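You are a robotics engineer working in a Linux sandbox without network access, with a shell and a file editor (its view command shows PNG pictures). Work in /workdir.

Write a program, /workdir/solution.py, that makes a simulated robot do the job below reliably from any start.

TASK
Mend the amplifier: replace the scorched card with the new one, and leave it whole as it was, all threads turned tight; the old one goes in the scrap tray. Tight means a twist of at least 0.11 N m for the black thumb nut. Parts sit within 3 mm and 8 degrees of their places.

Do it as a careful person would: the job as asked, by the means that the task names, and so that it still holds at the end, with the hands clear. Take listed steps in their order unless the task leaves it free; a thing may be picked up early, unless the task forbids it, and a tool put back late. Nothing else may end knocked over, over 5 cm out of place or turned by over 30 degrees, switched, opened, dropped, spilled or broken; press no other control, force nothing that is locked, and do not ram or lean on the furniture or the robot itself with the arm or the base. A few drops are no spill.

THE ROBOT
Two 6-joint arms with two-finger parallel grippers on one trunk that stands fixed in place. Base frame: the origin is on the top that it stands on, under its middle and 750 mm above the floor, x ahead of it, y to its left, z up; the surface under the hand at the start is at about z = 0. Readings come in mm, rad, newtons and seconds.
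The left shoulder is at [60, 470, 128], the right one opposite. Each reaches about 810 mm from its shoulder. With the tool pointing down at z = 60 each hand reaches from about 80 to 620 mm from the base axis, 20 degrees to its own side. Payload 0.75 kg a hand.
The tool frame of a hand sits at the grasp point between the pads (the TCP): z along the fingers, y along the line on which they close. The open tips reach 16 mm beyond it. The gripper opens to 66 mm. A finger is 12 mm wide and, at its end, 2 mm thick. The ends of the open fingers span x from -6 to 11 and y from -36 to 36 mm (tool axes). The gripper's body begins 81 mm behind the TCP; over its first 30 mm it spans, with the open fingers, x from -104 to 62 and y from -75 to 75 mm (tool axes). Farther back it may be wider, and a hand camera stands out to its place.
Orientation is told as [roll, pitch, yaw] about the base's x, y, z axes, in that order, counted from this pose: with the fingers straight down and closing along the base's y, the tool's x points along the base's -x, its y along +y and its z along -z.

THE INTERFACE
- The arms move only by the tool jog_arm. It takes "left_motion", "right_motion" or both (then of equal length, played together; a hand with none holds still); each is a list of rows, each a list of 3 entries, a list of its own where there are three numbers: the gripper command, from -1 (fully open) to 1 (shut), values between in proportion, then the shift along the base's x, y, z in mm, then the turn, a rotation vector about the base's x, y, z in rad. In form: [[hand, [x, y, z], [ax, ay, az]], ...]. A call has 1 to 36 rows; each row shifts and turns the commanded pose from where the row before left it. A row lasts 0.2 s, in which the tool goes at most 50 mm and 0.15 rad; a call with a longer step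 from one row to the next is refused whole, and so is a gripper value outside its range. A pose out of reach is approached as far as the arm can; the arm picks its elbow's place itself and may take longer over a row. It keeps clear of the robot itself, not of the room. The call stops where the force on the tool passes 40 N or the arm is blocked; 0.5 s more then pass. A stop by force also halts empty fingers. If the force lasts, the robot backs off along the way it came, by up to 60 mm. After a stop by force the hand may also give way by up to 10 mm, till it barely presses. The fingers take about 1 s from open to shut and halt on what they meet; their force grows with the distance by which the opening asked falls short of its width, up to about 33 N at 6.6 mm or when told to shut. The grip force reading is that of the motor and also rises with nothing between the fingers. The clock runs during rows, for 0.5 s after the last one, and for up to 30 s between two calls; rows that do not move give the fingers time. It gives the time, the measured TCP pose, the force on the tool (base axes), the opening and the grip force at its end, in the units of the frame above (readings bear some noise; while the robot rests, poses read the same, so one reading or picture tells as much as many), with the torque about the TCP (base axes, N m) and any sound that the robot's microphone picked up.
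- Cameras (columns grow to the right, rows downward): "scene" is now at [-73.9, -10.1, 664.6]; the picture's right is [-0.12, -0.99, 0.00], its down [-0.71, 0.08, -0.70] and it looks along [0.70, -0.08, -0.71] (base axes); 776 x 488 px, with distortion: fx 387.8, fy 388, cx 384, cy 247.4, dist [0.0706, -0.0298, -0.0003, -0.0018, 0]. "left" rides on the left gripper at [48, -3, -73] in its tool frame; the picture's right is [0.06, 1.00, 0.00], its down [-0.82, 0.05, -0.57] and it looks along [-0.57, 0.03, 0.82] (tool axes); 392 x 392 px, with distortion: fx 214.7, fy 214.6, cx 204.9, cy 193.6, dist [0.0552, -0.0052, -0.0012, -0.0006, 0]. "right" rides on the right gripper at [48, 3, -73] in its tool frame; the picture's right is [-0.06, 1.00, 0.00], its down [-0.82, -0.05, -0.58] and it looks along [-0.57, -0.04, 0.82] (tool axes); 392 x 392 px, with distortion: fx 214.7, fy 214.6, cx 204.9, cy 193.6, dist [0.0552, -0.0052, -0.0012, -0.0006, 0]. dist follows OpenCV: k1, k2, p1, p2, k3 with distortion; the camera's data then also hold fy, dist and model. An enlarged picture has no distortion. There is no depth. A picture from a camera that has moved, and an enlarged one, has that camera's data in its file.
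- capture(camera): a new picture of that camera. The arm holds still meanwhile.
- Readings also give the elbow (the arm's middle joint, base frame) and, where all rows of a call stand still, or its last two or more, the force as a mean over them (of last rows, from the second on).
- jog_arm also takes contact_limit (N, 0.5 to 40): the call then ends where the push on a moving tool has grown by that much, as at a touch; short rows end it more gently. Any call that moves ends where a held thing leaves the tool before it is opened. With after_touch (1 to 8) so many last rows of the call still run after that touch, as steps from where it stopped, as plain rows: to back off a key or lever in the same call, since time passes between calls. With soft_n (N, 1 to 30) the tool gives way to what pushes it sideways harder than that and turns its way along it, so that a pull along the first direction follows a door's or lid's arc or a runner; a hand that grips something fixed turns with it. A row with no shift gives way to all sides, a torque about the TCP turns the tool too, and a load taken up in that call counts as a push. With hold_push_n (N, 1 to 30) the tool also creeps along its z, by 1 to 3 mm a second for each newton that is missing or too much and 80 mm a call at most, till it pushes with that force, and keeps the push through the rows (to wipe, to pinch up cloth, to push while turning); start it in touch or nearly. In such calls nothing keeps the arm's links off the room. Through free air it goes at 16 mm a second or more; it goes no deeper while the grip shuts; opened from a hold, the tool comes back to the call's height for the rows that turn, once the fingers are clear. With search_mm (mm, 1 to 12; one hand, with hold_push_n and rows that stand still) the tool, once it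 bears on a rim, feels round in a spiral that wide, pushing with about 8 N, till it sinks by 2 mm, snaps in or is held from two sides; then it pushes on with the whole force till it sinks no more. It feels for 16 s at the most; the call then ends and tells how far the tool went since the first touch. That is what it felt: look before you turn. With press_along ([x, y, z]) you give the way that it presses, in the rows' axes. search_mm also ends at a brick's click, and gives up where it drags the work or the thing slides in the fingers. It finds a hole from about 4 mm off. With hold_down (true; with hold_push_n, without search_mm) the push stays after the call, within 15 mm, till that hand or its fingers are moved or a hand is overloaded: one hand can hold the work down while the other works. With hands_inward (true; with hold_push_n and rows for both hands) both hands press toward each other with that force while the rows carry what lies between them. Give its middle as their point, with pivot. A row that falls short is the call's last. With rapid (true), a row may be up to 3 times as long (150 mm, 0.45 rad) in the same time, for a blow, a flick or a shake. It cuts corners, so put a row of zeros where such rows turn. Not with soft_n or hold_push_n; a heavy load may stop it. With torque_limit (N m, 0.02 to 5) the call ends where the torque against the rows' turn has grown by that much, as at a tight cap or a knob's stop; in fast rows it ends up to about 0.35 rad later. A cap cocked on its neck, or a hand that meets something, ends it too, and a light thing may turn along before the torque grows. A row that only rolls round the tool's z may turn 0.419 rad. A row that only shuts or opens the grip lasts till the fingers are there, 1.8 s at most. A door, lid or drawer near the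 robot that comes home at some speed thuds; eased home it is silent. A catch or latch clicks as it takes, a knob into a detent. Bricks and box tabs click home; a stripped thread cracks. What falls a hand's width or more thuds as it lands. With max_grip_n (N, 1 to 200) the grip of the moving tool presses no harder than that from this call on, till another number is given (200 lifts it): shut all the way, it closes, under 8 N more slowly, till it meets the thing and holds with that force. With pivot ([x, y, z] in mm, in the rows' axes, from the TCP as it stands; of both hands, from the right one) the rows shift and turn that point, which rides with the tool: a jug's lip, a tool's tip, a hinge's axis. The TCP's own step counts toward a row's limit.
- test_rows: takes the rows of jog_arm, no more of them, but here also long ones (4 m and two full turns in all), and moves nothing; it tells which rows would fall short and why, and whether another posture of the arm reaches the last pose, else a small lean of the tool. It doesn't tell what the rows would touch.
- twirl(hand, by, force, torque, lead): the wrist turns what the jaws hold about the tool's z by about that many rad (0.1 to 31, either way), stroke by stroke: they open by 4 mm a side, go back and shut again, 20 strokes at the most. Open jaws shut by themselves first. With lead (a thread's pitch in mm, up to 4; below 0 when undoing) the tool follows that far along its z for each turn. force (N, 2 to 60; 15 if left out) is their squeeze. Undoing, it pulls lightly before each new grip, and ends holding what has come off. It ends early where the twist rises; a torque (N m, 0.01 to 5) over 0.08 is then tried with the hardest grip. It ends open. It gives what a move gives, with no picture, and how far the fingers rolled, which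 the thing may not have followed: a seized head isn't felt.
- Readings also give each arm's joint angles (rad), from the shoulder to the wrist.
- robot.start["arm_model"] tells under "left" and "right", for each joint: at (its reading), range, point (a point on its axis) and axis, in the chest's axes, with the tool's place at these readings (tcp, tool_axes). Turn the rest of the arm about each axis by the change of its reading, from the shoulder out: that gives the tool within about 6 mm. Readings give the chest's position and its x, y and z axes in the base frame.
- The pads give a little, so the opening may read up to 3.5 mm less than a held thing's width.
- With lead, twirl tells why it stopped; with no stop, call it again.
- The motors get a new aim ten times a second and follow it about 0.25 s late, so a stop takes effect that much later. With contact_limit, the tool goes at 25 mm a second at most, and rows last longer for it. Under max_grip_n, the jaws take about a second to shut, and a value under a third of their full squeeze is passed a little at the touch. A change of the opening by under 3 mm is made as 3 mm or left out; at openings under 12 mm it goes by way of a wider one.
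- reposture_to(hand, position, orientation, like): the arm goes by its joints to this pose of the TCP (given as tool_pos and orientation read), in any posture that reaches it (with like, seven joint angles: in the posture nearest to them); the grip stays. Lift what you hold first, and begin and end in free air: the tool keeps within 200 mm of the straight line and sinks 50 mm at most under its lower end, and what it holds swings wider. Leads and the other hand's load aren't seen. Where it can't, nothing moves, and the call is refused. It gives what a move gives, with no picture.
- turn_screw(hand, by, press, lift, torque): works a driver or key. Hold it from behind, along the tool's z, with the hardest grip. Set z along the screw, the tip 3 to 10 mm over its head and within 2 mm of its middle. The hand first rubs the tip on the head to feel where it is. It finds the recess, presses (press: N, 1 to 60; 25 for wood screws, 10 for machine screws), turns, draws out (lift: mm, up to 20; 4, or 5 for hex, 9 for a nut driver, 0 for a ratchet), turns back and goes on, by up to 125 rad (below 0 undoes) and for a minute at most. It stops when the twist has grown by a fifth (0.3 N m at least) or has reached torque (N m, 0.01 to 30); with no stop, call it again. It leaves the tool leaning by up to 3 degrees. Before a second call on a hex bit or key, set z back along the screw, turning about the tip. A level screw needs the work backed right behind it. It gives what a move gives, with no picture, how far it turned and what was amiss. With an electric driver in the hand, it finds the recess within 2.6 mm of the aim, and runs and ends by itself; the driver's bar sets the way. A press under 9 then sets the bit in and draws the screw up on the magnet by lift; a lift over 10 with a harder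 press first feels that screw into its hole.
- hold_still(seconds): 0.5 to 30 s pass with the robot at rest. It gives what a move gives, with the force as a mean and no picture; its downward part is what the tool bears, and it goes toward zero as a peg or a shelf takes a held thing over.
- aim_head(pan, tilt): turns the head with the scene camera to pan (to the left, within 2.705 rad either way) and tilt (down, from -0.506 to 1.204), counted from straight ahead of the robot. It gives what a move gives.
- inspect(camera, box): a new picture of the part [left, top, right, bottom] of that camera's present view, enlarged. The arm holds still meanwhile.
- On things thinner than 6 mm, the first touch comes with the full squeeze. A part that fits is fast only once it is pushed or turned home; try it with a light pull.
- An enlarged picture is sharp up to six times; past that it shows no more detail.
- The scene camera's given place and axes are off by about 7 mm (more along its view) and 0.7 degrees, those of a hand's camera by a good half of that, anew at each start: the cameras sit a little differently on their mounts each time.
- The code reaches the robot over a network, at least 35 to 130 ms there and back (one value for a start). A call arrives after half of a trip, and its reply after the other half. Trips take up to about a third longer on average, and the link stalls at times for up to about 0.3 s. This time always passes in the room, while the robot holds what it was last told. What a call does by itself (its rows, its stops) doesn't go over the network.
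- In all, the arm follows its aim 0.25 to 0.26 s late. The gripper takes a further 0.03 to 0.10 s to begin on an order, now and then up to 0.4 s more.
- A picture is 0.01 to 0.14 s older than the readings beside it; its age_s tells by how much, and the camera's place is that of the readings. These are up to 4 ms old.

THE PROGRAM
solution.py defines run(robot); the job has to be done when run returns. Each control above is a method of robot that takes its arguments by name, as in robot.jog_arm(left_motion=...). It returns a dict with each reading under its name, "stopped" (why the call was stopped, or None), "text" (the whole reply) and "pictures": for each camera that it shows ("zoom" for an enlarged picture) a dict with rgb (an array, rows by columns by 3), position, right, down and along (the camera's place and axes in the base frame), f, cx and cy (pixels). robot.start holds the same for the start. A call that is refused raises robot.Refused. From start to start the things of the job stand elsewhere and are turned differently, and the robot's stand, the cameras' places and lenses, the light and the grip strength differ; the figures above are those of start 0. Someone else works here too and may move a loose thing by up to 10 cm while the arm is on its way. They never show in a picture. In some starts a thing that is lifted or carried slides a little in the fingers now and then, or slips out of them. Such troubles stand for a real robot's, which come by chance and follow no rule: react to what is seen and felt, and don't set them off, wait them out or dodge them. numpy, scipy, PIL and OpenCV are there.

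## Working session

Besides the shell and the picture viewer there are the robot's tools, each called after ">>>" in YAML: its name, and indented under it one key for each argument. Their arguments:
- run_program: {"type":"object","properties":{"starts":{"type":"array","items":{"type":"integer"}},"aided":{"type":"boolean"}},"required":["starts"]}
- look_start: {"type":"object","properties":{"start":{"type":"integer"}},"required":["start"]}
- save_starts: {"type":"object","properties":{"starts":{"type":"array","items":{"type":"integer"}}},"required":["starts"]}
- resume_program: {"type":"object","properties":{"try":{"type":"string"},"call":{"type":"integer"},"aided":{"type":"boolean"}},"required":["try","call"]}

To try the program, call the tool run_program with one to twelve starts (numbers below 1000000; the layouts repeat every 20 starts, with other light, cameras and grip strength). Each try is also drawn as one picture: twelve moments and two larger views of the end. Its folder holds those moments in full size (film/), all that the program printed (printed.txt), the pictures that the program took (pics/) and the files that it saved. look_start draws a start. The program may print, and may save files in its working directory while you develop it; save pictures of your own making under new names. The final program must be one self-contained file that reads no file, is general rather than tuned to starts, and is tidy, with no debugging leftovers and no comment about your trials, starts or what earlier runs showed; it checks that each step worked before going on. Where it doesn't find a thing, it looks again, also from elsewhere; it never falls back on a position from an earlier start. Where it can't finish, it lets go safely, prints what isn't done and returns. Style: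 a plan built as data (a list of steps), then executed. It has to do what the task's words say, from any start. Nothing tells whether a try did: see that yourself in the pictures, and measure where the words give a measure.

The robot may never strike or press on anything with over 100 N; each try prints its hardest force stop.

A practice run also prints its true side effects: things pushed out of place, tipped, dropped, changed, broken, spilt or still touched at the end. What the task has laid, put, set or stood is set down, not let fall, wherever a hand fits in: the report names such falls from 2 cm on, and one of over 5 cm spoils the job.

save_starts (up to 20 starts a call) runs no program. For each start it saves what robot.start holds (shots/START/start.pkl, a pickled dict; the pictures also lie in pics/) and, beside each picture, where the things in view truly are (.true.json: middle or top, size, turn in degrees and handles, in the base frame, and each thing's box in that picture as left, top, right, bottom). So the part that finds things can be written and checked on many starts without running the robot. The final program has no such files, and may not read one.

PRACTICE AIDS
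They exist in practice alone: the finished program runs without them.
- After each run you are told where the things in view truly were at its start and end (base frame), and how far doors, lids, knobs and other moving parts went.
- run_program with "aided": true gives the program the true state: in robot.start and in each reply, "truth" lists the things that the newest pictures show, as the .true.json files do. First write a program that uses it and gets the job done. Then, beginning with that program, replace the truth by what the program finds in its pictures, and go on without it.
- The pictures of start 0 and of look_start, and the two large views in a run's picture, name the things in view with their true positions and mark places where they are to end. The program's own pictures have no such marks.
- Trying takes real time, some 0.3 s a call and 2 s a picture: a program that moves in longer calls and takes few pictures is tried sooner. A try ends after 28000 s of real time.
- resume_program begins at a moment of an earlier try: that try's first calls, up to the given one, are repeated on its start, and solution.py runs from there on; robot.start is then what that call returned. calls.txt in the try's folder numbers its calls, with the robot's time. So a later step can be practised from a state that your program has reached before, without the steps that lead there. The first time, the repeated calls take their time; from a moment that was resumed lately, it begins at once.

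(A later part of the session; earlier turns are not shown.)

View /workdir/tmp/a.png

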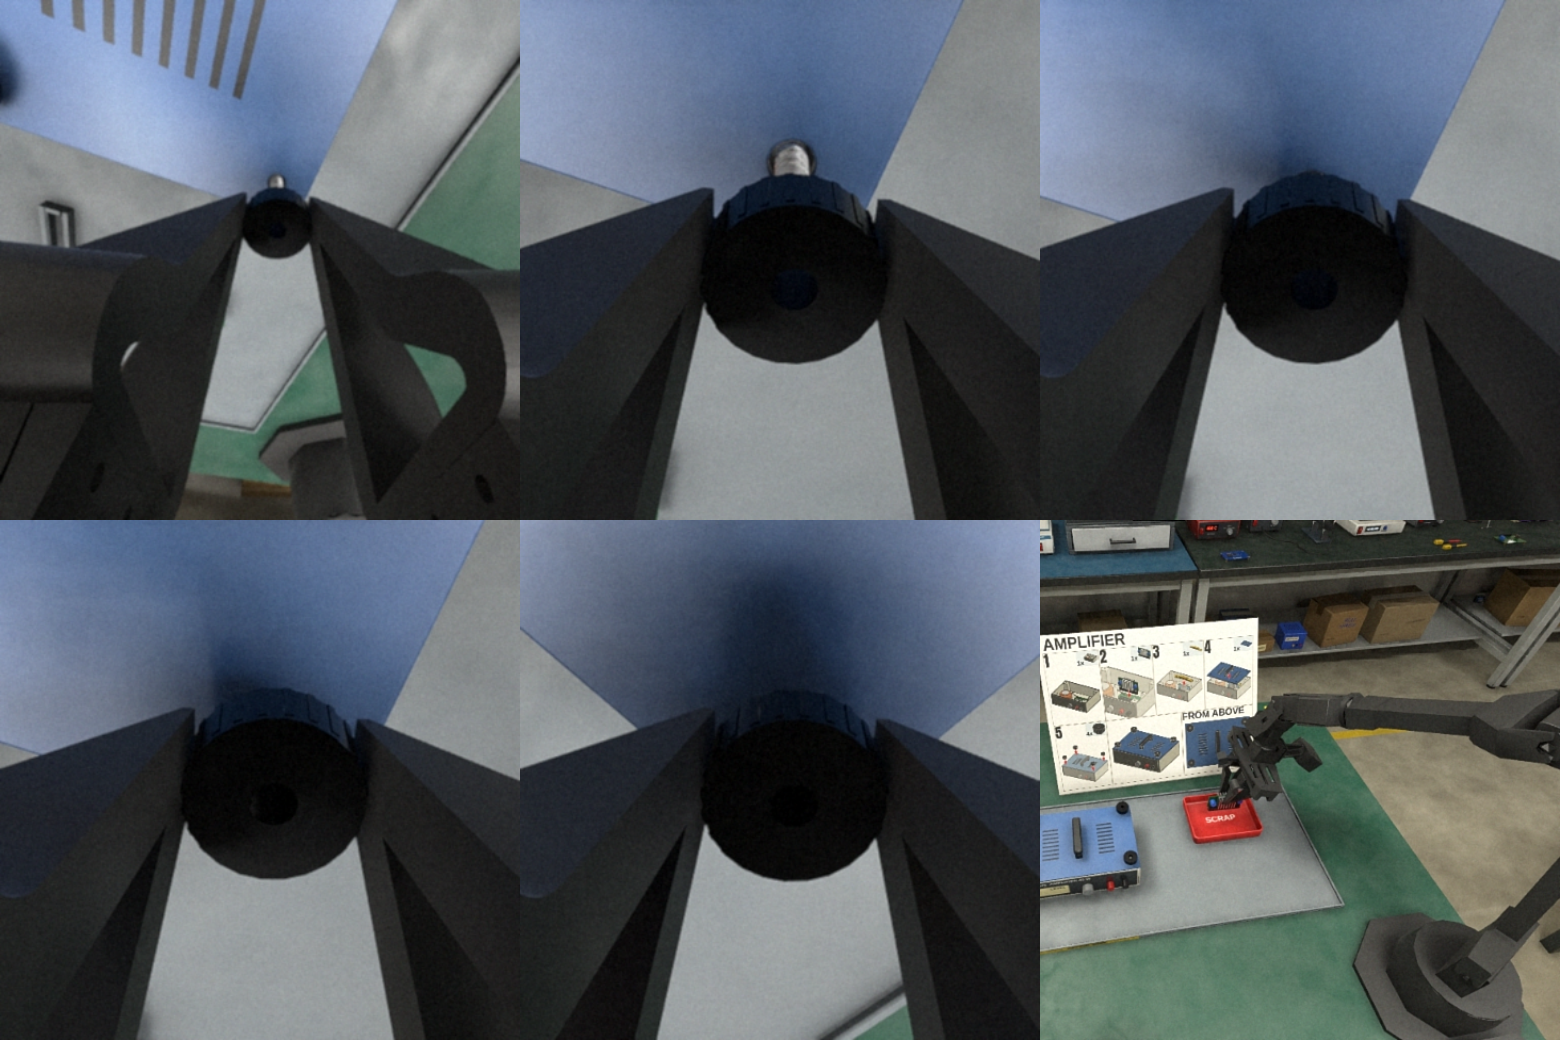

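View /workdir/tmp/b.png

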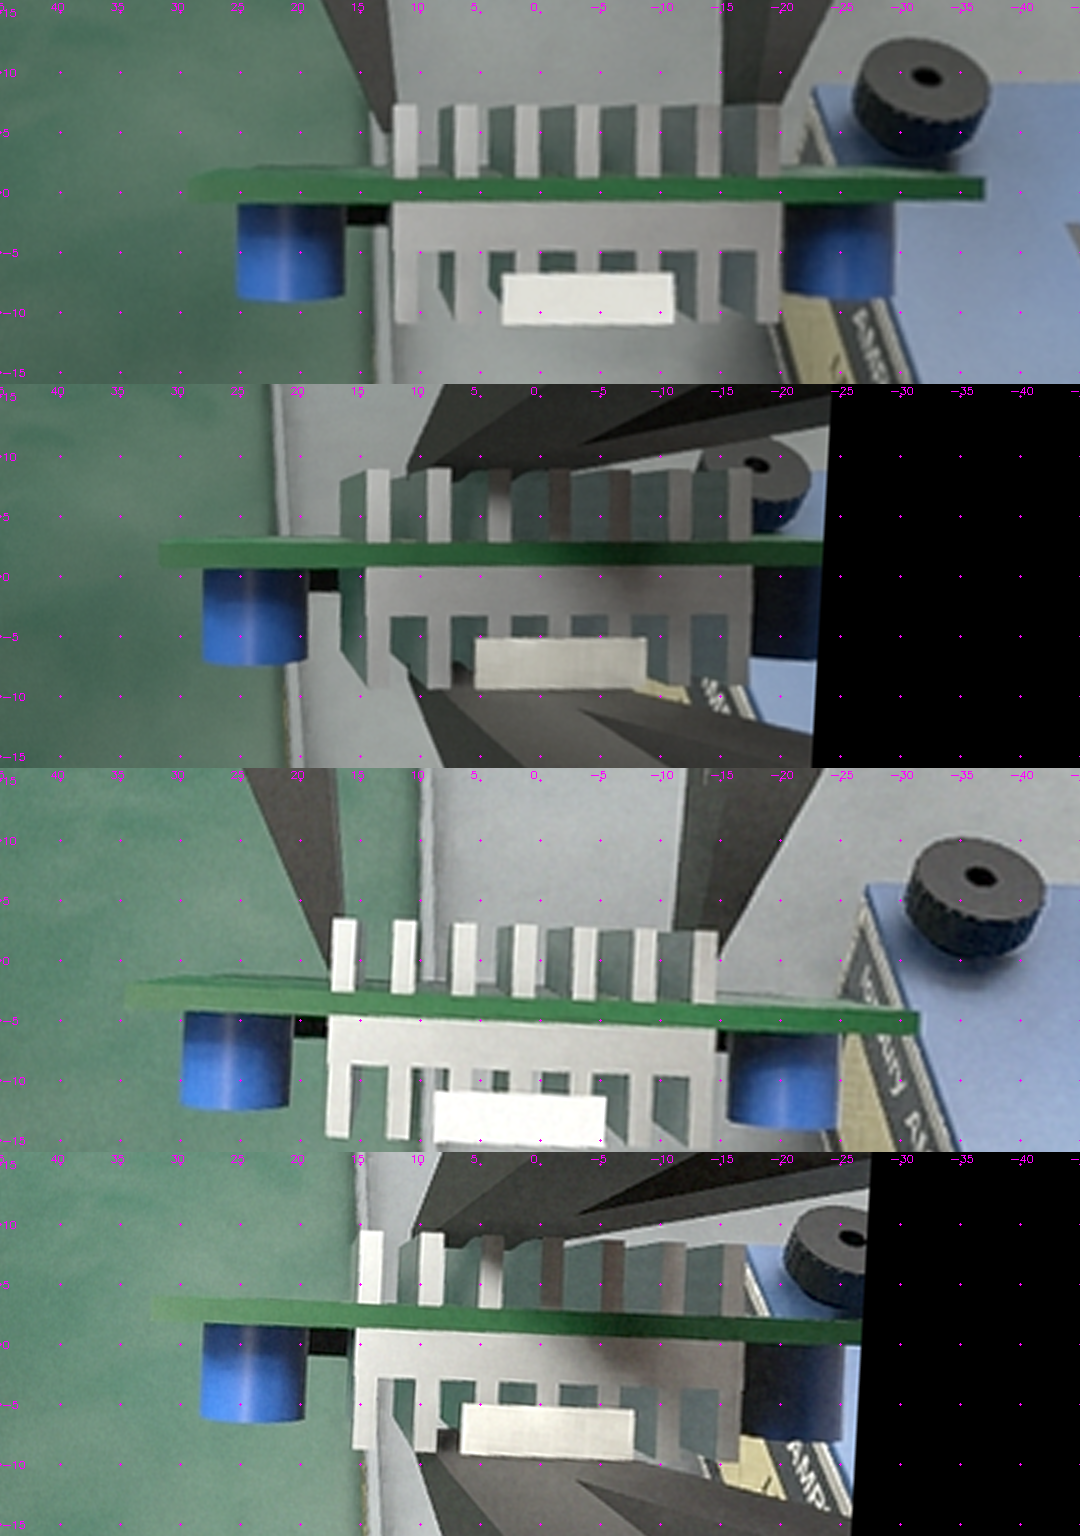

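```bash
cd /workdir && ls && ls src dev && wc -l src/* dev/* && cat src/00_head.py src/10_geometry.py src/20_vision.py
```

```text
dev
pics
runs
shots
solution.py
src
start0
tmp
dev:
an.py
arm0.py
base.py
dbg.py
dev.py
e1.py
e10.py
e11.py
e12.py
e13.py
e2.py
e3.py
e4.py
e5.py
e6.py
e7.py
e8.py
e9.py
env.py
fit0.py
kin.py
mk.py
mont.py
proto.py

src:
00_head.py
10_geometry.py
20_vision.py
30_shapes.py
40_arm.py
   10 src/00_head.py
   78 src/10_geometry.py
  242 src/20_vision.py
   88 src/30_shapes.py
  273 src/40_arm.py
   42 dev/an.py
   94 dev/arm0.py
   29 dev/base.py
   68 dev/dbg.py
   50 dev/dev.py
   19 dev/e1.py
   32 dev/e10.py
   25 dev/e11.py
   87 dev/e12.py
   39 dev/e13.py
   22 dev/e2.py
   21 dev/e3.py
   18 dev/e4.py
   25 dev/e5.py
   20 dev/e6.py
   22 dev/e7.py
   51 dev/e8.py
   59 dev/e9.py
    3 dev/env.py
  106 dev/fit0.py
   19 dev/kin.py
   12 dev/mk.py
   16 dev/mont.py
   23 dev/proto.py
 1593 total
"""Replaces the scorched card of the bench amplifier. Units are mm, rad, N and N m."""

import itertools
from functools import cached_property
from typing import NamedTuple

import cv2
import numpy as np
from scipy.spatial.transform import Rotation

# ------------------------------------------------------------------ geometry

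inv = np.linalg.inv
X, Y, Z = np.eye(3)
FINGERS_DOWN = np.diag([-1.0, 1.0, -1.0])


def turn(vector):
    """Rotation matrix of a rotation vector."""
    return cv2.Rodrigues(np.asarray(vector, float))[0]


def turn_of(matrix):
    """Rotation vector of a rotation matrix or pose."""
    return Rotation.from_matrix(matrix[:3, :3]).as_rotvec()


def frame(position=(0, 0, 0), axes=None):
    pose = np.eye(4)
    pose[:3, 3] = position
    if axes is not None:
        pose[:3, :3] = axes
    return pose


def flat(x, y, z, yaw=0.0):
    return frame((x, y, z), turn(Z * yaw))


def shifted(pose, shift):
    return frame(pose[:3, 3] + shift, pose[:3, :3])


def at_height(pose, z):
    return shifted(pose, Z * (z - pose[2, 3]))


def spin(vector):
    return frame(axes=turn(vector))


def carry(pose, points):
    return np.asarray(points, float) @ pose[:3, :3].T + pose[:3, 3]


def yaw_of(pose):
    return np.arctan2(pose[1, 0] - pose[0, 1], pose[0, 0] + pose[1, 1])


def lean_of(pose):
    return np.arccos(np.clip(pose[2, 2], -1, 1))


def wrap(angle, period=2 * np.pi):
    return (angle + period / 2) % period - period / 2


def norm(vector):
    return np.linalg.norm(vector, axis=-1)


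def pointing_down(position, yaw=0.0, pitch=0.0):
    """Tool pose with the fingers down, turned by yaw and leant about their closing line."""
    return frame(position, turn(Z * yaw) @ turn(Y * pitch) @ FINGERS_DOWN)


def nudged(pose, twist, pivot=(0, 0, 0)):
    """The pose shifted and turned in its own axes, about a point of its own."""
    axes = turn(twist[3:])
    return pose @ frame(twist[:3] + pivot - axes @ pivot, axes)


def difference(pose, other, pivot=(0, 0, 0)):
    """The twist by which nudged() makes the other pose of this one."""
    step = inv(pose) @ other
    return np.r_[carry(step, pivot) - pivot, turn_of(step)]


# -------------------------------------------------------------------- vision

TONES = {"light": (1 / 3, 1 / 3, 1 / 3), "blue": (-1, 0, 1), "yellow": (0.5, 0.5, -1),
         "green": (-1, 1.3, -0.6), "red": (1, -0.5, -0.5)}


def sample(image, pixels):
    pixels = pixels.astype(np.float32)
    return cv2.remap(image, pixels[..., 0], pixels[..., 1], cv2.INTER_LINEAR,
                     borderMode=cv2.BORDER_REPLICATE)


class View:
    """A picture with its lens, and the parts of it that the fingers hide."""

    def __init__(self, picture):
        self.rgb = picture["rgb"].astype(np.float32)
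        self.focal = np.array([picture["f"], picture.get("fy", picture["f"])])
        self.centre = np.array([picture["cx"], picture["cy"]])
        self.dist = np.array(picture.get("dist", np.zeros(5)), float)
        axes = np.stack([picture["right"], picture["down"], picture["along"]], 1)
        self.pose = frame(picture["position"], Rotation.from_matrix(axes).as_matrix())
        self.hidden = np.ones(self.rgb.shape[:2], np.float32)
        self.hidden[3:-3, 3:-3] = 0
        self.solids = []
        self.layers = {}

    def project(self, points):
        """Pixels of points that are given in the camera's frame."""
        depth = np.maximum(points[..., 2], 1.0)
        x, y = points[..., 0] / depth, points[..., 1] / depth
        k1, k2, p1, p2, k3 = self.dist
        r = np.minimum(x * x + y * y, 1.9)
        gain = 1 + r * (k1 + r * (k2 + r * k3))
        bent = np.stack([x * gain + 2 * p1 * x * y + p2 * (r + 2 * x * x),
                         y * gain + p1 * (r + 2 * y * y) + 2 * p2 * x * y], -1)
        return np.clip(bent * self.focal + self.centre, -9000, 9000)

    def hide(self, outline, margin):
        """Masks a polygon that is given in the camera's frame."""
        pixels = np.round(self.project(outline)).astype(np.int32)
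        cv2.fillPoly(self.hidden, [pixels], 1)
        cv2.polylines(self.hidden, [pixels], True, 1, 2 * margin + 1)

    def tone(self, name, blur):
        if (name, blur) not in self.layers:
            mixed = self.rgb @ np.float32(TONES[name])
            self.layers[name, blur] = cv2.GaussianBlur(mixed, (0, 0), blur)
        return self.layers[name, blur]

    def slopes(self, name, blur):
        """Gradient of a tone, relative to the brightness around it."""
        if (name, blur, "slopes") not in self.layers:
            scale = (1 - self.hidden) * blur / 8 / (self.tone("light", 2 * blur) + 30)
            self.layers[name, blur, "slopes"] = np.dstack(
                [cv2.Sobel(self.tone(name, blur), cv2.CV_32F, *way) * scale
                 for way in ((1, 0), (0, 1))])
        return self.layers[name, blur, "slopes"]


class Shape:
    """The edges that a thing shows and the boxes with which it hides others."""

    def __init__(self):
        self.rows, self.boxes = [], []

    def line(self, a, b, side, tone, facing=(0, 0, 0), step=3.0, trim=0.8):
        """An edge from a to b; the tone is stronger toward side; seen only from facing."""
        a, b = np.array(a, float), np.array(b, float)
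        length = norm(b - a)
        count = max(1, round(length / step))
        for s in np.linspace(trim, length - trim, count) if count > 1 else [length / 2]:
            self.rows.append(([*(a + (b - a) * s / length), *((b - a) / length), *side, *facing],
                              tone))
        return self

    def outline(self, corners, top, tone, sign=1, bottom=None, **spacing):
        """A level anticlockwise polygon; with a bottom, the silhouette of that prism."""
        for a, b in zip(corners, np.roll(corners, -1, 0)):
            out = np.array([b[1] - a[1], a[0] - b[0], 0]) / norm(np.subtract(b, a))
            if bottom is None:
                self.line((*a, top), (*b, top), -sign * out, tone, Z, **spacing)
            else:
                self.line((*a, top), (*b, top), -sign * out, tone, -out, **spacing)
                self.line((*a, bottom), (*b, bottom), -sign * out, tone, out, **spacing)
        return self

    def solid(self, low, high):
        self.boxes.append((np.array(low, float), np.array(high, float)))
        return self

    def plus(self, other, pose=np.eye(4)):
        """A new shape: this one and another at a pose that keeps the axes parallel."""
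        both = Shape()
        both.rows = self.rows + [
            ([*carry(pose, row[:3]), *(np.reshape(row[3:], (3, 3)) @ pose[:3, :3].T).ravel()], tone)
            for row, tone in other.rows]
        ends = [carry(pose, box) for box in other.boxes]
        both.boxes = self.boxes + [(e.min(0), e.max(0)) for e in ends]
        return both

    @cached_property
    def arrays(self):
        table = np.array([row for row, _ in self.rows])
        return (*np.split(table, 4, 1), np.array([tone for _, tone in self.rows]))


def oblong(x, y, half_x, half_y):
    return [(x - half_x, y - half_y), (x + half_x, y - half_y),
            (x + half_x, y + half_y), (x - half_x, y + half_y)]


def circle(x, y, radius, count=24):
    angles = np.arange(count) * 2 * np.pi / count
    return np.c_[x + radius * np.cos(angles), y + radius * np.sin(angles)] * 1.0


def blocked(eye, points, boxes):
    """Which points a box hides from the eye."""
    ray = eye - points
    ray = np.where(abs(ray) < 1e-6, 1e-6, ray)
    hit = np.zeros(len(points), bool)
    for low, high in boxes:
        a, b = (low - points) / ray, (high - points) / ray
        enter = np.maximum(np.minimum(a, b).max(1), 0)
        leave = np.minimum(np.maximum(a, b).min(1), 1)
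        hit |= (leave - enter) * norm(ray) > 0.7
    return hit


def seen_edges(view, shape, pose):
    """Edge points that face the camera, with their tones, pixels and normals in the picture."""
    points, along, side, facing, tones = shape.arrays
    eye = inv(pose)[:3, 3]
    keep = (np.sum((eye - points) * facing, 1) >= 0) & (carry(pose, points)[:, 2] > 25)
    keep[keep] = ~blocked(eye, points[keep], shape.boxes)
    for place, boxes in view.solids:
        theirs = inv(place)
        keep[keep] = ~blocked(theirs[:3, 3], carry(theirs @ pose, points[keep]), boxes)
    points, along, side, tones = points[keep], along[keep], side[keep], tones[keep]
    pixels, ahead, beside = (view.project(carry(pose, points + 0.3 * d)) for d in (0, along, side))
    normals = (ahead - pixels)[:, ::-1] * [-1, 1]
    normals /= norm(normals)[:, None] + 1e-9
    normals *= np.sign(np.sum((beside - pixels) * normals, 1))[:, None]
    return points, tones, pixels, normals


def find_edges(view, shape, pose, reach):
    """For each visible edge point, the best matching edge in the picture within reach."""
    points, tones, pixels, normals = seen_edges(view, shape, pose)
    if len(points):
        clear = sample(view.hidden, pixels[:, None])[:, 0] < 0.01
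        points, tones, pixels, normals = points[clear], tones[clear], pixels[clear], normals[clear]
    if not len(points):
        return points, pixels, normals, np.zeros(0)
    steps = np.arange(-reach - 1, reach + 1.01, 0.5)
    probes = pixels[:, None] + steps[:, None] * normals[:, None]
    profile = np.zeros(probes.shape[:2])
    for tone in set(tones):
        profile[tones == tone] = sample(view.tone(tone, 0.8), probes[tones == tone])
    level = sample(view.tone("light", 3.0), pixels[:, None]) + 30
    rise = (profile[:, 4:] - profile[:, :-4]) / level * (sample(view.hidden, probes[:, 2:-2]) < 0.5)
    steps = steps[2:-2]
    peak = (rise[:, 1:-1] >= rise[:, :-2]) & (rise[:, 1:-1] >= rise[:, 2:])
    merit = np.sqrt(np.maximum(rise[:, 1:-1], 0)) * peak * np.exp(-(steps[1:-1] / reach) ** 2)
    at, row = merit.argmax(1) + 1, np.arange(len(points))
    a, b, c = rise[row, at - 1], rise[row, at], rise[row, at + 1]
    offset = steps[at] + 0.25 * np.clip((a - c) / np.minimum(a - 2 * b + c, -1e-6), -2, 2)
    trust = np.clip((b - 0.03) / 0.06, 0, 1) * (merit.max(1) > 0)
    return points, pixels + offset[:, None] * normals, normals, trust


class Fit(NamedTuple):
    pose: np.ndarray      # of the shape, in the camera's frame
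    matched: float        # edge points that lie on an edge of the picture
    share: float          # their share of the visible ones
    spread: np.ndarray    # standard deviations of the six freedoms


def refine(views, shape, start, expected, doubt, pivot, reaches=(6, 4, 3, 2.5)):
    """Robust least squares on the edges; doubt bounds the twist from the expected pose."""
    pose, stiffness = start, np.diag(1 / np.square(doubt))
    for reach in reaches:
        found = [(view, *find_edges(view, shape, pose, reach * np.sqrt(view.focal[0] / 215)))
                 for view in views]
        for _ in range(3):
            matrix, vector = stiffness.copy(), -stiffness @ difference(expected, pose, pivot)
            matched = visible = 0
            for view, points, targets, normals, trust in found:
                local = carry(pose, points)
                pixels = view.project(local)
                miss = np.sum((targets - pixels) * normals, 1)
                slope = np.stack([np.sum((view.project(local + 0.01 * axis) - pixels) * normals, 1)
                                  for axis in pose[:3, :3].T], 1) * 100
                rows = np.c_[slope, np.cross(points - pivot, slope)]
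                grain = np.sqrt(view.focal[0] / 215)
                weight = trust / (1 + (miss / (0.3 * reach * grain)) ** 2) ** 2
                matrix += rows.T @ (rows * weight[:, None]) / (0.7 * grain) ** 2
                vector += rows.T @ (weight * miss) / (0.7 * grain) ** 2
                matched, visible = matched + weight.sum(), visible + len(points)
            pose = nudged(pose, np.linalg.solve(matrix, vector), pivot)
    return Fit(pose, matched, matched / max(visible, 1), np.sqrt(np.diag(inv(matrix))))


def search(view, shape, expected, spans, pivot, count=4):
    """The few best poses on a grid of shifts and turns about z around the expected one."""
    pixel = norm(carry(expected, pivot)) / view.focal[0]
    blur = float(np.clip(np.round(max(spans[:2]) / pixel / 14), 1.5, 6))
    size = np.median(norm(shape.arrays[0][:, :2] - pivot[:2])) + 1
    step = 1.3 * blur * pixel
    xs, ys, zs, yaws = (np.linspace(-span, span, 2 * round(span / pitch) + 1) * (span >= pitch / 2)
                        for span, pitch in zip(spans, (step, step, 2.5 * step, step / size)))
    shifts = np.stack(np.meshgrid(xs, ys, zs), -1).reshape(-1, 3)
    scores = np.zeros((len(yaws), len(shifts)))
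    for score, yaw in zip(scores, yaws):
        pose = nudged(expected, np.array([0, 0, 0, 0, 0, yaw]), pivot)
        points, tones, pixels, normals = seen_edges(view, shape, pose)
        near = np.flatnonzero(norm(pixels - view.rgb.shape[1::-1] / np.float32(2))
                              < view.rgb.shape[1] * 0.75 + max(spans[:2]) / pixel)
        near = near[::len(near) // 250 + 1]
        for tone in set(tones[near]):
            k = near[tones[near] == tone]
            probes = view.project(carry(pose, points[k])[:, None] + shifts @ expected[:3, :3].T)
            rise = np.sum(sample(view.slopes(tone, blur), probes) * normals[k, None], -1)
            score += np.clip(rise, -0.03, 0.06).sum(0)
    best = []
    for _ in range(count):
        i, j = np.unravel_index(scores.argmax(), scores.shape)
        best.append(nudged(expected, np.r_[shifts[j], 0, 0, yaws[i]], pivot))
        scores[np.hypot(norm(shifts - shifts[j]), (yaws[:, None] - yaws[i]) * size) < 3 * step] = -99
    return best


def locate(views, shape, expected, doubt, pivot=(0, 0, 0), count=3):
    """The pose of a shape in the camera's frame, sought within twice the doubt."""
    pivot, doubt = np.array(pivot, float), np.array(doubt, float)
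    starts = search(views[0], shape, expected, 2 * doubt[[0, 1, 2, 5]], pivot, count)
    fits = [refine(views, shape, start, expected, doubt, pivot) for start in starts]
    return max(fits, key=lambda fit: fit.matched * fit.share
               - np.sum((difference(expected, fit.pose, pivot) / doubt) ** 2) / 2)
```

```bash
cd /workdir && cat src/30_shapes.py src/40_arm.py
```

```text
# -------------------------------------------------------- what things look like

STUDS = np.array([(-51, 81), (51, 81), (-51, -81), (51, -81)], float)


def finger_corners(gap, side):
    """Corners of a finger's silhouette in the tool frame, from its inner root to its outer."""
    y = side * (gap / 2 + 0.3)
    low, high = np.array([-2.6, y, 16]), np.array([7.7, y, 16])
    back = high + [0, side * 1.2, 0]
    return low + [-15.5, side * 3.9, -70], low, high, back, back + [8.9, side * 15.6, -40]


def finger_shape(gap):
    shape = Shape()
    for side in (-1, 1):
        root, low, high, back, ridge = finger_corners(gap, side)
        shape.line(low, high, -side * Y, "light", step=0.8)
        shape.line(back, back + 0.6 * (ridge - back), X, "light", step=1.2)
        shape.line(low, low + 0.35 * (root - low), -side * Y, "light", step=1.2)
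    return shape


def nut_shape():
    """Origin in the middle of its foot."""
    shape = Shape().outline(circle(0, 0, 11, 36), 14, "light", -1, bottom=0)
    return shape.solid((-8, -8, 0), (8, 8, 14)).solid((-11, -4, 0), (11, 4, 14)) \
        .solid((-4, -11, 0), (4, 11, 14))


def lid_shape():
    """Origin in the middle of its underside."""
    shape = Shape().outline(oblong(0, 0, 65, 95), 3, "blue", bottom=0, trim=2)
    for x, y in itertools.product(range(-28, 29, 8), (-45, 45)):
        shape.outline(oblong(x, y, 1.5, 13), 3.1, "light", -1, step=7, trim=1.5)
    return shape.solid((-36, -8, 3), (36, 8, 26))


def case_shape():
    """The open amplifier. Origin on the table, under its middle."""
    shape = Shape().outline(oblong(0, 0, 65, 95), 63, "light", trim=3, step=4)
    shape.outline(oblong(0, 0, 62.1, 92.1), 63, "light", -1, trim=3, step=4)
    shape.outline(oblong(0, -28, 37.5, 50), 12.4, "green", trim=2)
    shape.outline(oblong(-11.95, -28, 2.75, 7.2), 12.4, "light", step=1.5)
    shape.outline(circle(0, 58, 18.25, 36), 43.7, "blue").solid((-16, 40, 5), (16, 76, 43))
    for x, y in STUDS:
        out_x, out_y = np.sign(x), np.sign(y)
        shape.line((x - 10 * out_x, y - 8, 62.4), (x - 10 * out_x, y + 8, 62.4), out_x * X, "light")
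        shape.line((x - 8, y - 10 * out_y, 62.4), (x + 8, y - 10 * out_y, 62.4), out_y * Y, "light")
        shape.solid((x - 9.5, y - 9.5, 5), (x + 9.5, y + 9.5, 62))
    for y in (-74, 18):
        shape.outline(circle(0, y, 5.65, 16), 51, "light").solid((-4, y - 4, 5), (4, y + 4, 50))
    return shape


def bar_shape():
    """Origin in the middle of its underside; it is long in y."""
    shape = Shape().solid((-6, -24, 0), (6, 24, 11.5)).solid((-6, -42, 0), (6, 42, 3.5))
    for side in (-1, 1):
        x, out = side * 6.4, side * X
        shape.line((x, -24, 11.2), (x, 24, 11.2), -out, "yellow", -out, 2)
        shape.line((x, -38, 0.5), (x, 38, 0.5), -out, "yellow", out, 2)
        shape.line((x, -39, 3.5), (x, -26, 3.5), -out, "yellow", -out, 2)
        shape.line((x, 26, 3.5), (x, 39, 3.5), -out, "yellow", -out, 2)
        shape.outline(circle(0, side * 46, 8), 4, "yellow", bottom=0)
        shape.outline(circle(0, side * 46, 3, 12), 4, "yellow", -1)
    return shape


def card_shape():
    """Origin under the middle of its plug; x points to its back, y along it, z up."""
    shape = Shape().solid((2.5, -14, 13.3), (8.4, 14, 37.7))
    shape.line((2.5, -33, 11), (2.5, 33, 11), Z, "green", X, 2)
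    shape.line((3, -28.5, 0), (3, 28.5, 0), -Z, "light", X + 0.7 * Z, 2)
    for side in (-1, 1):
        shape.line((2.5, side * 17, 38), (2.5, side * 33, 38), -Z, "green", X, 2)
        shape.line((2.5, side * 33, 11), (2.5, side * 33, 38), -side * Y, "green", X, 2)
        shape.line((3, side * 30.5, 1.5), (3, side * 30.5, 10), side * Y, "light", X, 2)
    for y in range(-15, 16, 5):
        for side, end in ((-1, 13), (1, 38)):
            shape.line((9, y + side, 13), (9, y + side, 38), -side * Y, "light", X, 4, 2)
            shape.line((9, y - 0.5, end), (9, y + 0.5, end), -side * Z, "light", X)
    return shape


NUT, LID, CASE, BAR, CARD = nut_shape(), lid_shape(), case_shape(), bar_shape(), card_shape()


# ---------------------------------------------------------------------- arms

JOINTS = [0, 1, 3, 4, 5, 6]
DEAD_BAND = np.array([5, 11, 5.5, 3, 4, 5]) * 1e-3   # by which friction holds each joint back
JITTER = np.array([1.3, 2, 2.2, 1.8, 2.2, 2]) * 1e-3  # by which a joint that moves lands off
WRIST_END = 2.925                                     # the last joint's reach either way
FINE = (0.5, 0.5, 0.8, 0.012, 0.012, 0.012)
FAIR = (0.9, 0.9, 1.1, 0.018, 0.018, 0.025)
ROUGH = (1.5, 1.5, 1.5, 0.025, 0.025, 0.025)


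class Trouble(Exception):
    """A step has not worked as it should."""


class Link:
    """The robot, and its newest readings."""

    def __init__(self, robot):
        self.robot, self.readings = robot, robot.start

    def call(self, control, **arguments):
        reply = getattr(self.robot, control)(**arguments)
        if "time_s" in reply:
            self.readings = reply
        return reply

    def view(self, camera, box=None):
        if box is None:
            return View(self.call("capture", camera=camera)["pictures"][camera])
        box = [int(round(edge)) for edge in box]
        return View(self.call("inspect", camera=camera, box=box)["pictures"]["zoom"])


class Chain:
    """Kinematics of one arm. The last joint counts as a roll about the tool's z."""

    def __init__(self, model, chest):
        axes = Rotation.from_matrix(np.array(model["tool_axes"]).T).as_matrix()
        self.tool = frame(np.array(model["tcp"]) + chest, axes)
        self.signs = np.r_[np.ones(5), np.sign(np.dot(model["axis"][6], axes[:, 2]))]
        self.zero = np.array(model["at"])[JOINTS] * self.signs
        self.points = np.array(model["point"])[JOINTS] + chest
        self.axes = np.array(model["axis"])[JOINTS] * self.signs[:, None]
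        self.axes /= norm(self.axes)[:, None]
        self.limits = np.array(model["range"])[JOINTS]

    def forward(self, joints):
        """The tool's pose and its Jacobian."""
        pose, axes, points = np.eye(4), [], []
        for axis, point, angle in zip(self.axes, self.points, joints - self.zero):
            axes.append(pose[:3, :3] @ axis)
            points.append(carry(pose, point))
            step = turn(axis * angle)
            pose = pose @ frame(point - step @ point, step)
        pose = pose @ self.tool
        return pose, np.vstack([np.cross(axes, pose[:3, 3] - np.array(points)).T, np.array(axes).T])

    def inverse(self, goal, joints):
        """The joint angles, near the given ones, that bring the tool to the goal."""
        joints, lever = np.array(joints, float), np.array([1, 1, 1, 200, 200, 200])
        for _ in range(40):
            pose, jacobian = self.forward(joints)
            miss = np.r_[goal[:3, 3] - pose[:3, 3], turn_of(goal @ inv(pose))] * lever
            if norm(miss) < 0.01:
                break
            jacobian = jacobian * lever[:, None]
            step = np.linalg.solve(jacobian.T @ jacobian + 20 * np.eye(6), jacobian.T @ miss)
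            joints += step / max(1, abs(step).max() / 0.4)
        return joints

    def posture(self, goal):
        """The joint angles for a goal, with the elbow up and the wrist not flipped."""
        joints = self.zero.copy()
        for _ in range(2):
            joints[5] += yaw_of(inv(self.forward(joints)[0]) @ goal)
            joints = self.inverse(goal, joints)
        joints[5] = wrap(joints[5])
        return joints

    def slack(self, goal):
        """How far, in rad, the goal keeps the elbow from straight and the wrist from its ends."""
        joints = self.posture(goal)
        if norm(self.forward(joints)[0][:3, 3] - goal[:3, 3]) > 0.5:
            return -1.0
        return min(joints[2] - 0.55, WRIST_END - abs(joints[5]), 2.1 - joints[4])


class Arm:
    """One arm. Poses are true ones: the readings, corrected by what its camera has shown."""

    def __init__(self, link, side):
        self.link, self.side, self.sign = link, side, 1 if side == "left" else -1
        start = link.robot.start
        self.chain = Chain(start["arm_model"][side], np.array(start["chest position"]))
        self.mount = inv(self.reading) @ View(start["pictures"][side]).pose
        self.twist, self.shift = np.eye(3), np.zeros(3)
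        self.command, self.bias, self.grip = self.reading, np.zeros(6), -1.0

    def read(self, name):
        return np.array(self.link.readings[f"{self.side}_{name}"])

    @property
    def reading(self):
        axes = Rotation.from_euler("xyz", self.read("orientation")).as_matrix() @ FINGERS_DOWN
        return frame(self.read("tool_pos"), axes)

    @property
    def pose(self):
        reading = self.reading
        return frame(reading[:3, 3] + self.shift, self.twist @ reading[:3, :3])

    @property
    def joints(self):
        return self.chain.inverse(self.reading, self.read("joint angles")[JOINTS] * self.chain.signs)

    @property
    def gap(self):
        return float(self.read("finger_gap"))

    def as_read(self, pose):
        return frame(pose[:3, 3] - self.shift, self.twist.T @ pose[:3, :3])

    def correct(self, pose):
        """Takes note of where the tool truly is."""
        self.twist = pose[:3, :3] @ self.reading[:3, :3].T
        self.shift = pose[:3, 3] - self.reading[:3, 3]

    def sag(self, joints):
        """By how much the command must lead the joints to bear the arm's weight."""
        radius = norm(self.chain.forward(joints)[0][:2, 3] - self.chain.points[0, :2])
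        return self.bias + np.array([0, -0.07 * (radius - 200), -9, 0, 0, 0]) * 1e-3

    def order(self, joints, way=0):
        """The command that holds the joints there, or brings them there moving that way."""
        return self.chain.forward(joints + self.sag(joints) + way * DEAD_BAND)[0]

    def strain(self):
        """How far each joint is from where its command would leave it."""
        joints = self.joints
        return self.chain.inverse(self.command, joints) - joints - self.sag(joints)

    def learn(self, before, way):
        """Adapts the sag to how the joints have followed a move through free air."""
        strain, moved = self.strain(), way * (self.joints - before) > 0.0015
        self.bias += np.clip(np.where(moved, 0.6 * (strain - way * DEAD_BAND),
                                      0.7 * (strain - np.clip(strain, -DEAD_BAND, DEAD_BAND))),
                             -0.006, 0.006)

    def rows(self, *commands):
        """Rows that lead through the commands, none longer than a row may be."""
        rows = []
        for command in commands:
            shift, swing = command[:3, 3] - self.command[:3, 3], turn_of(command @ inv(self.command))
            parts = int(max(norm(shift) / 48, norm(swing) / 0.147)) + 1
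            rows += [[self.grip, (shift / parts).tolist(), (swing / parts).tolist()]] * parts
            self.command = command
        return rows

    def gripping(self, gap):
        """The row that opens or shuts the fingers."""
        self.grip = float(np.clip(1 - gap / 33, -1, 1))
        return self.rows(self.command)

    def rolling(self, angle, rate=0.418):
        """The rows that turn the last joint alone."""
        count = int(abs(angle) / rate) + 1
        self.command = self.command @ spin(Z * angle)
        return [[self.grip, [0, 0, 0], (self.command[:3, 2] * angle / count).tolist()]] * count

    def send(self, rows, **options):
        for first in range(0, len(rows), 36):
            reply = self.link.call("jog_arm", **{f"{self.side}_motion": rows[first:first + 36]},
                                   **options)
            if reply["stopped"]:
                self.command = self.reading
                return reply["stopped"]
        return None

    def reposture(self, pose):
        """Goes to a pose through free air, and so learns the command anew."""
        self.command = self.as_read(pose)
        angles = Rotation.from_matrix(self.command[:3, :3] @ FINGERS_DOWN).as_euler("xyz")
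        self.link.call("reposture_to", hand=self.side, position=self.command[:3, 3].tolist(),
                       orientation=angles.tolist())

    def line(self, joints, goal, pace):
        """Rows for a straight line with each joint's friction allowed for, and how it ends."""
        start, end = self.chain.forward(joints)[0], self.as_read(goal)
        shift, swing = end[:3, 3] - start[:3, 3], turn_of(end @ inv(start))
        count = int(max(norm(shift) / pace, norm(swing) / 0.12)) + 1
        rows = []
        for part in np.arange(1, count + 1) / count:
            ahead = self.chain.inverse(frame(start[:3, 3] + shift * part,
                                             turn(swing * part) @ start[:3, :3]), joints)
            way = np.sign(ahead - joints) * (abs(ahead - joints) * count > 0.003)
            rows += self.rows(self.order(ahead, way))
            joints = ahead
        return rows, joints, way

    def move(self, goal, pace=25.0, free=True):
        """A straight line at about pace mm a row."""
        before = self.joints
        rows, _, way = self.line(before, goal, pace)
        if not self.send(rows + self.rows(self.command)) and free:
            self.learn(before, way)

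    def travel(self, goal, height):
        """Up to a height, across with the wrist turned the way that is open, and down."""
        joints, rows = self.joints, []
        if self.pose[2, 3] < height - 3:
            rows, joints, _ = self.line(joints, at_height(self.pose, height), 30)
        above = at_height(goal, max(height, goal[2, 3]))
        angle = self.chain.posture(self.as_read(above))[5] - joints[5]
        if abs(angle) > 1.0:
            rows += self.rolling(angle)
            joints = joints + np.eye(6)[5] * angle
        across, joints, way = self.line(joints, above, 42)
        rows, before = rows + across, self.joints
        if goal[2, 3] < height - 3:
            rows += self.rows(self.command)
            before, (down, _, way) = joints, self.line(joints, goal, 22)
            rows += down
        if not self.send(rows + self.rows(self.command)):
            self.learn(before, way)

    def settle(self, goal, tolerance=FINE, tries=8):
        """Nudges as few joints as will do until the tool is within tolerance of the goal."""
        end, scale = self.as_read(goal), 1 / np.array(tolerance)
        for attempt in range(tries + 1):
            reading, joints = self.reading, self.joints
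            miss = scale * np.r_[end[:3, 3] - reading[:3, 3], turn_of(end @ inv(reading))]
            if miss @ miss < 2 or attempt == tries:
                return miss @ miss
            jacobian, choices = self.chain.forward(joints)[1] * scale[:, None], []
            for used in list(itertools.product((0, 1), repeat=6))[1:]:
                columns = jacobian * used
                step = np.linalg.lstsq(columns, miss, rcond=None)[0] * used
                choices.append((np.sum((miss - columns @ step) ** 2)
                                + np.sum((columns * JITTER) ** 2) / 2, step))
            step = min(choices, key=lambda choice: choice[0])[1]
            self.send(self.rows(*[self.order(joints + step, np.sign(step))] * 2))
            self.learn(joints, np.sign(step))

    def easing(self):
        """The row that takes the strain off the joints."""
        return self.rows(self.order(self.joints))

    def jaws(self, gap, **options):
        """Opens or shuts the fingers with the joints at ease."""
        self.send(self.easing() + self.gripping(gap), **options)

    def view(self, box=None):
        """A picture of the hand's camera, with the fingers masked and the true pose."""
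        view = self.link.view(self.side, box)
        view.pose = self.pose @ self.mount
        for side in (-1, 1):
            corners = finger_corners(self.gap, side)
            outline = [*corners, corners[-1] + side * 90 * Y, corners[0] + side * 90 * Y]
            view.hide(carry(inv(self.mount), outline), round(view.focal[0] / 90))
        return view

    def calibrate(self):
        """Finds the camera's place on the hand from where it sees the fingertips."""
        self.jaws(30)
        view = self.link.view(self.side, (130, 105, 280, 255))
        fit = locate([view], finger_shape(self.gap), inv(self.mount),
                     (4.5, 4.5, 4.5, 0.003, 0.003, 0.003), (0, 0, 10))
        if fit.share < 0.6:
            raise Trouble("the fingertips don't stand out in the picture")
        self.mount = inv(fit.pose)
```

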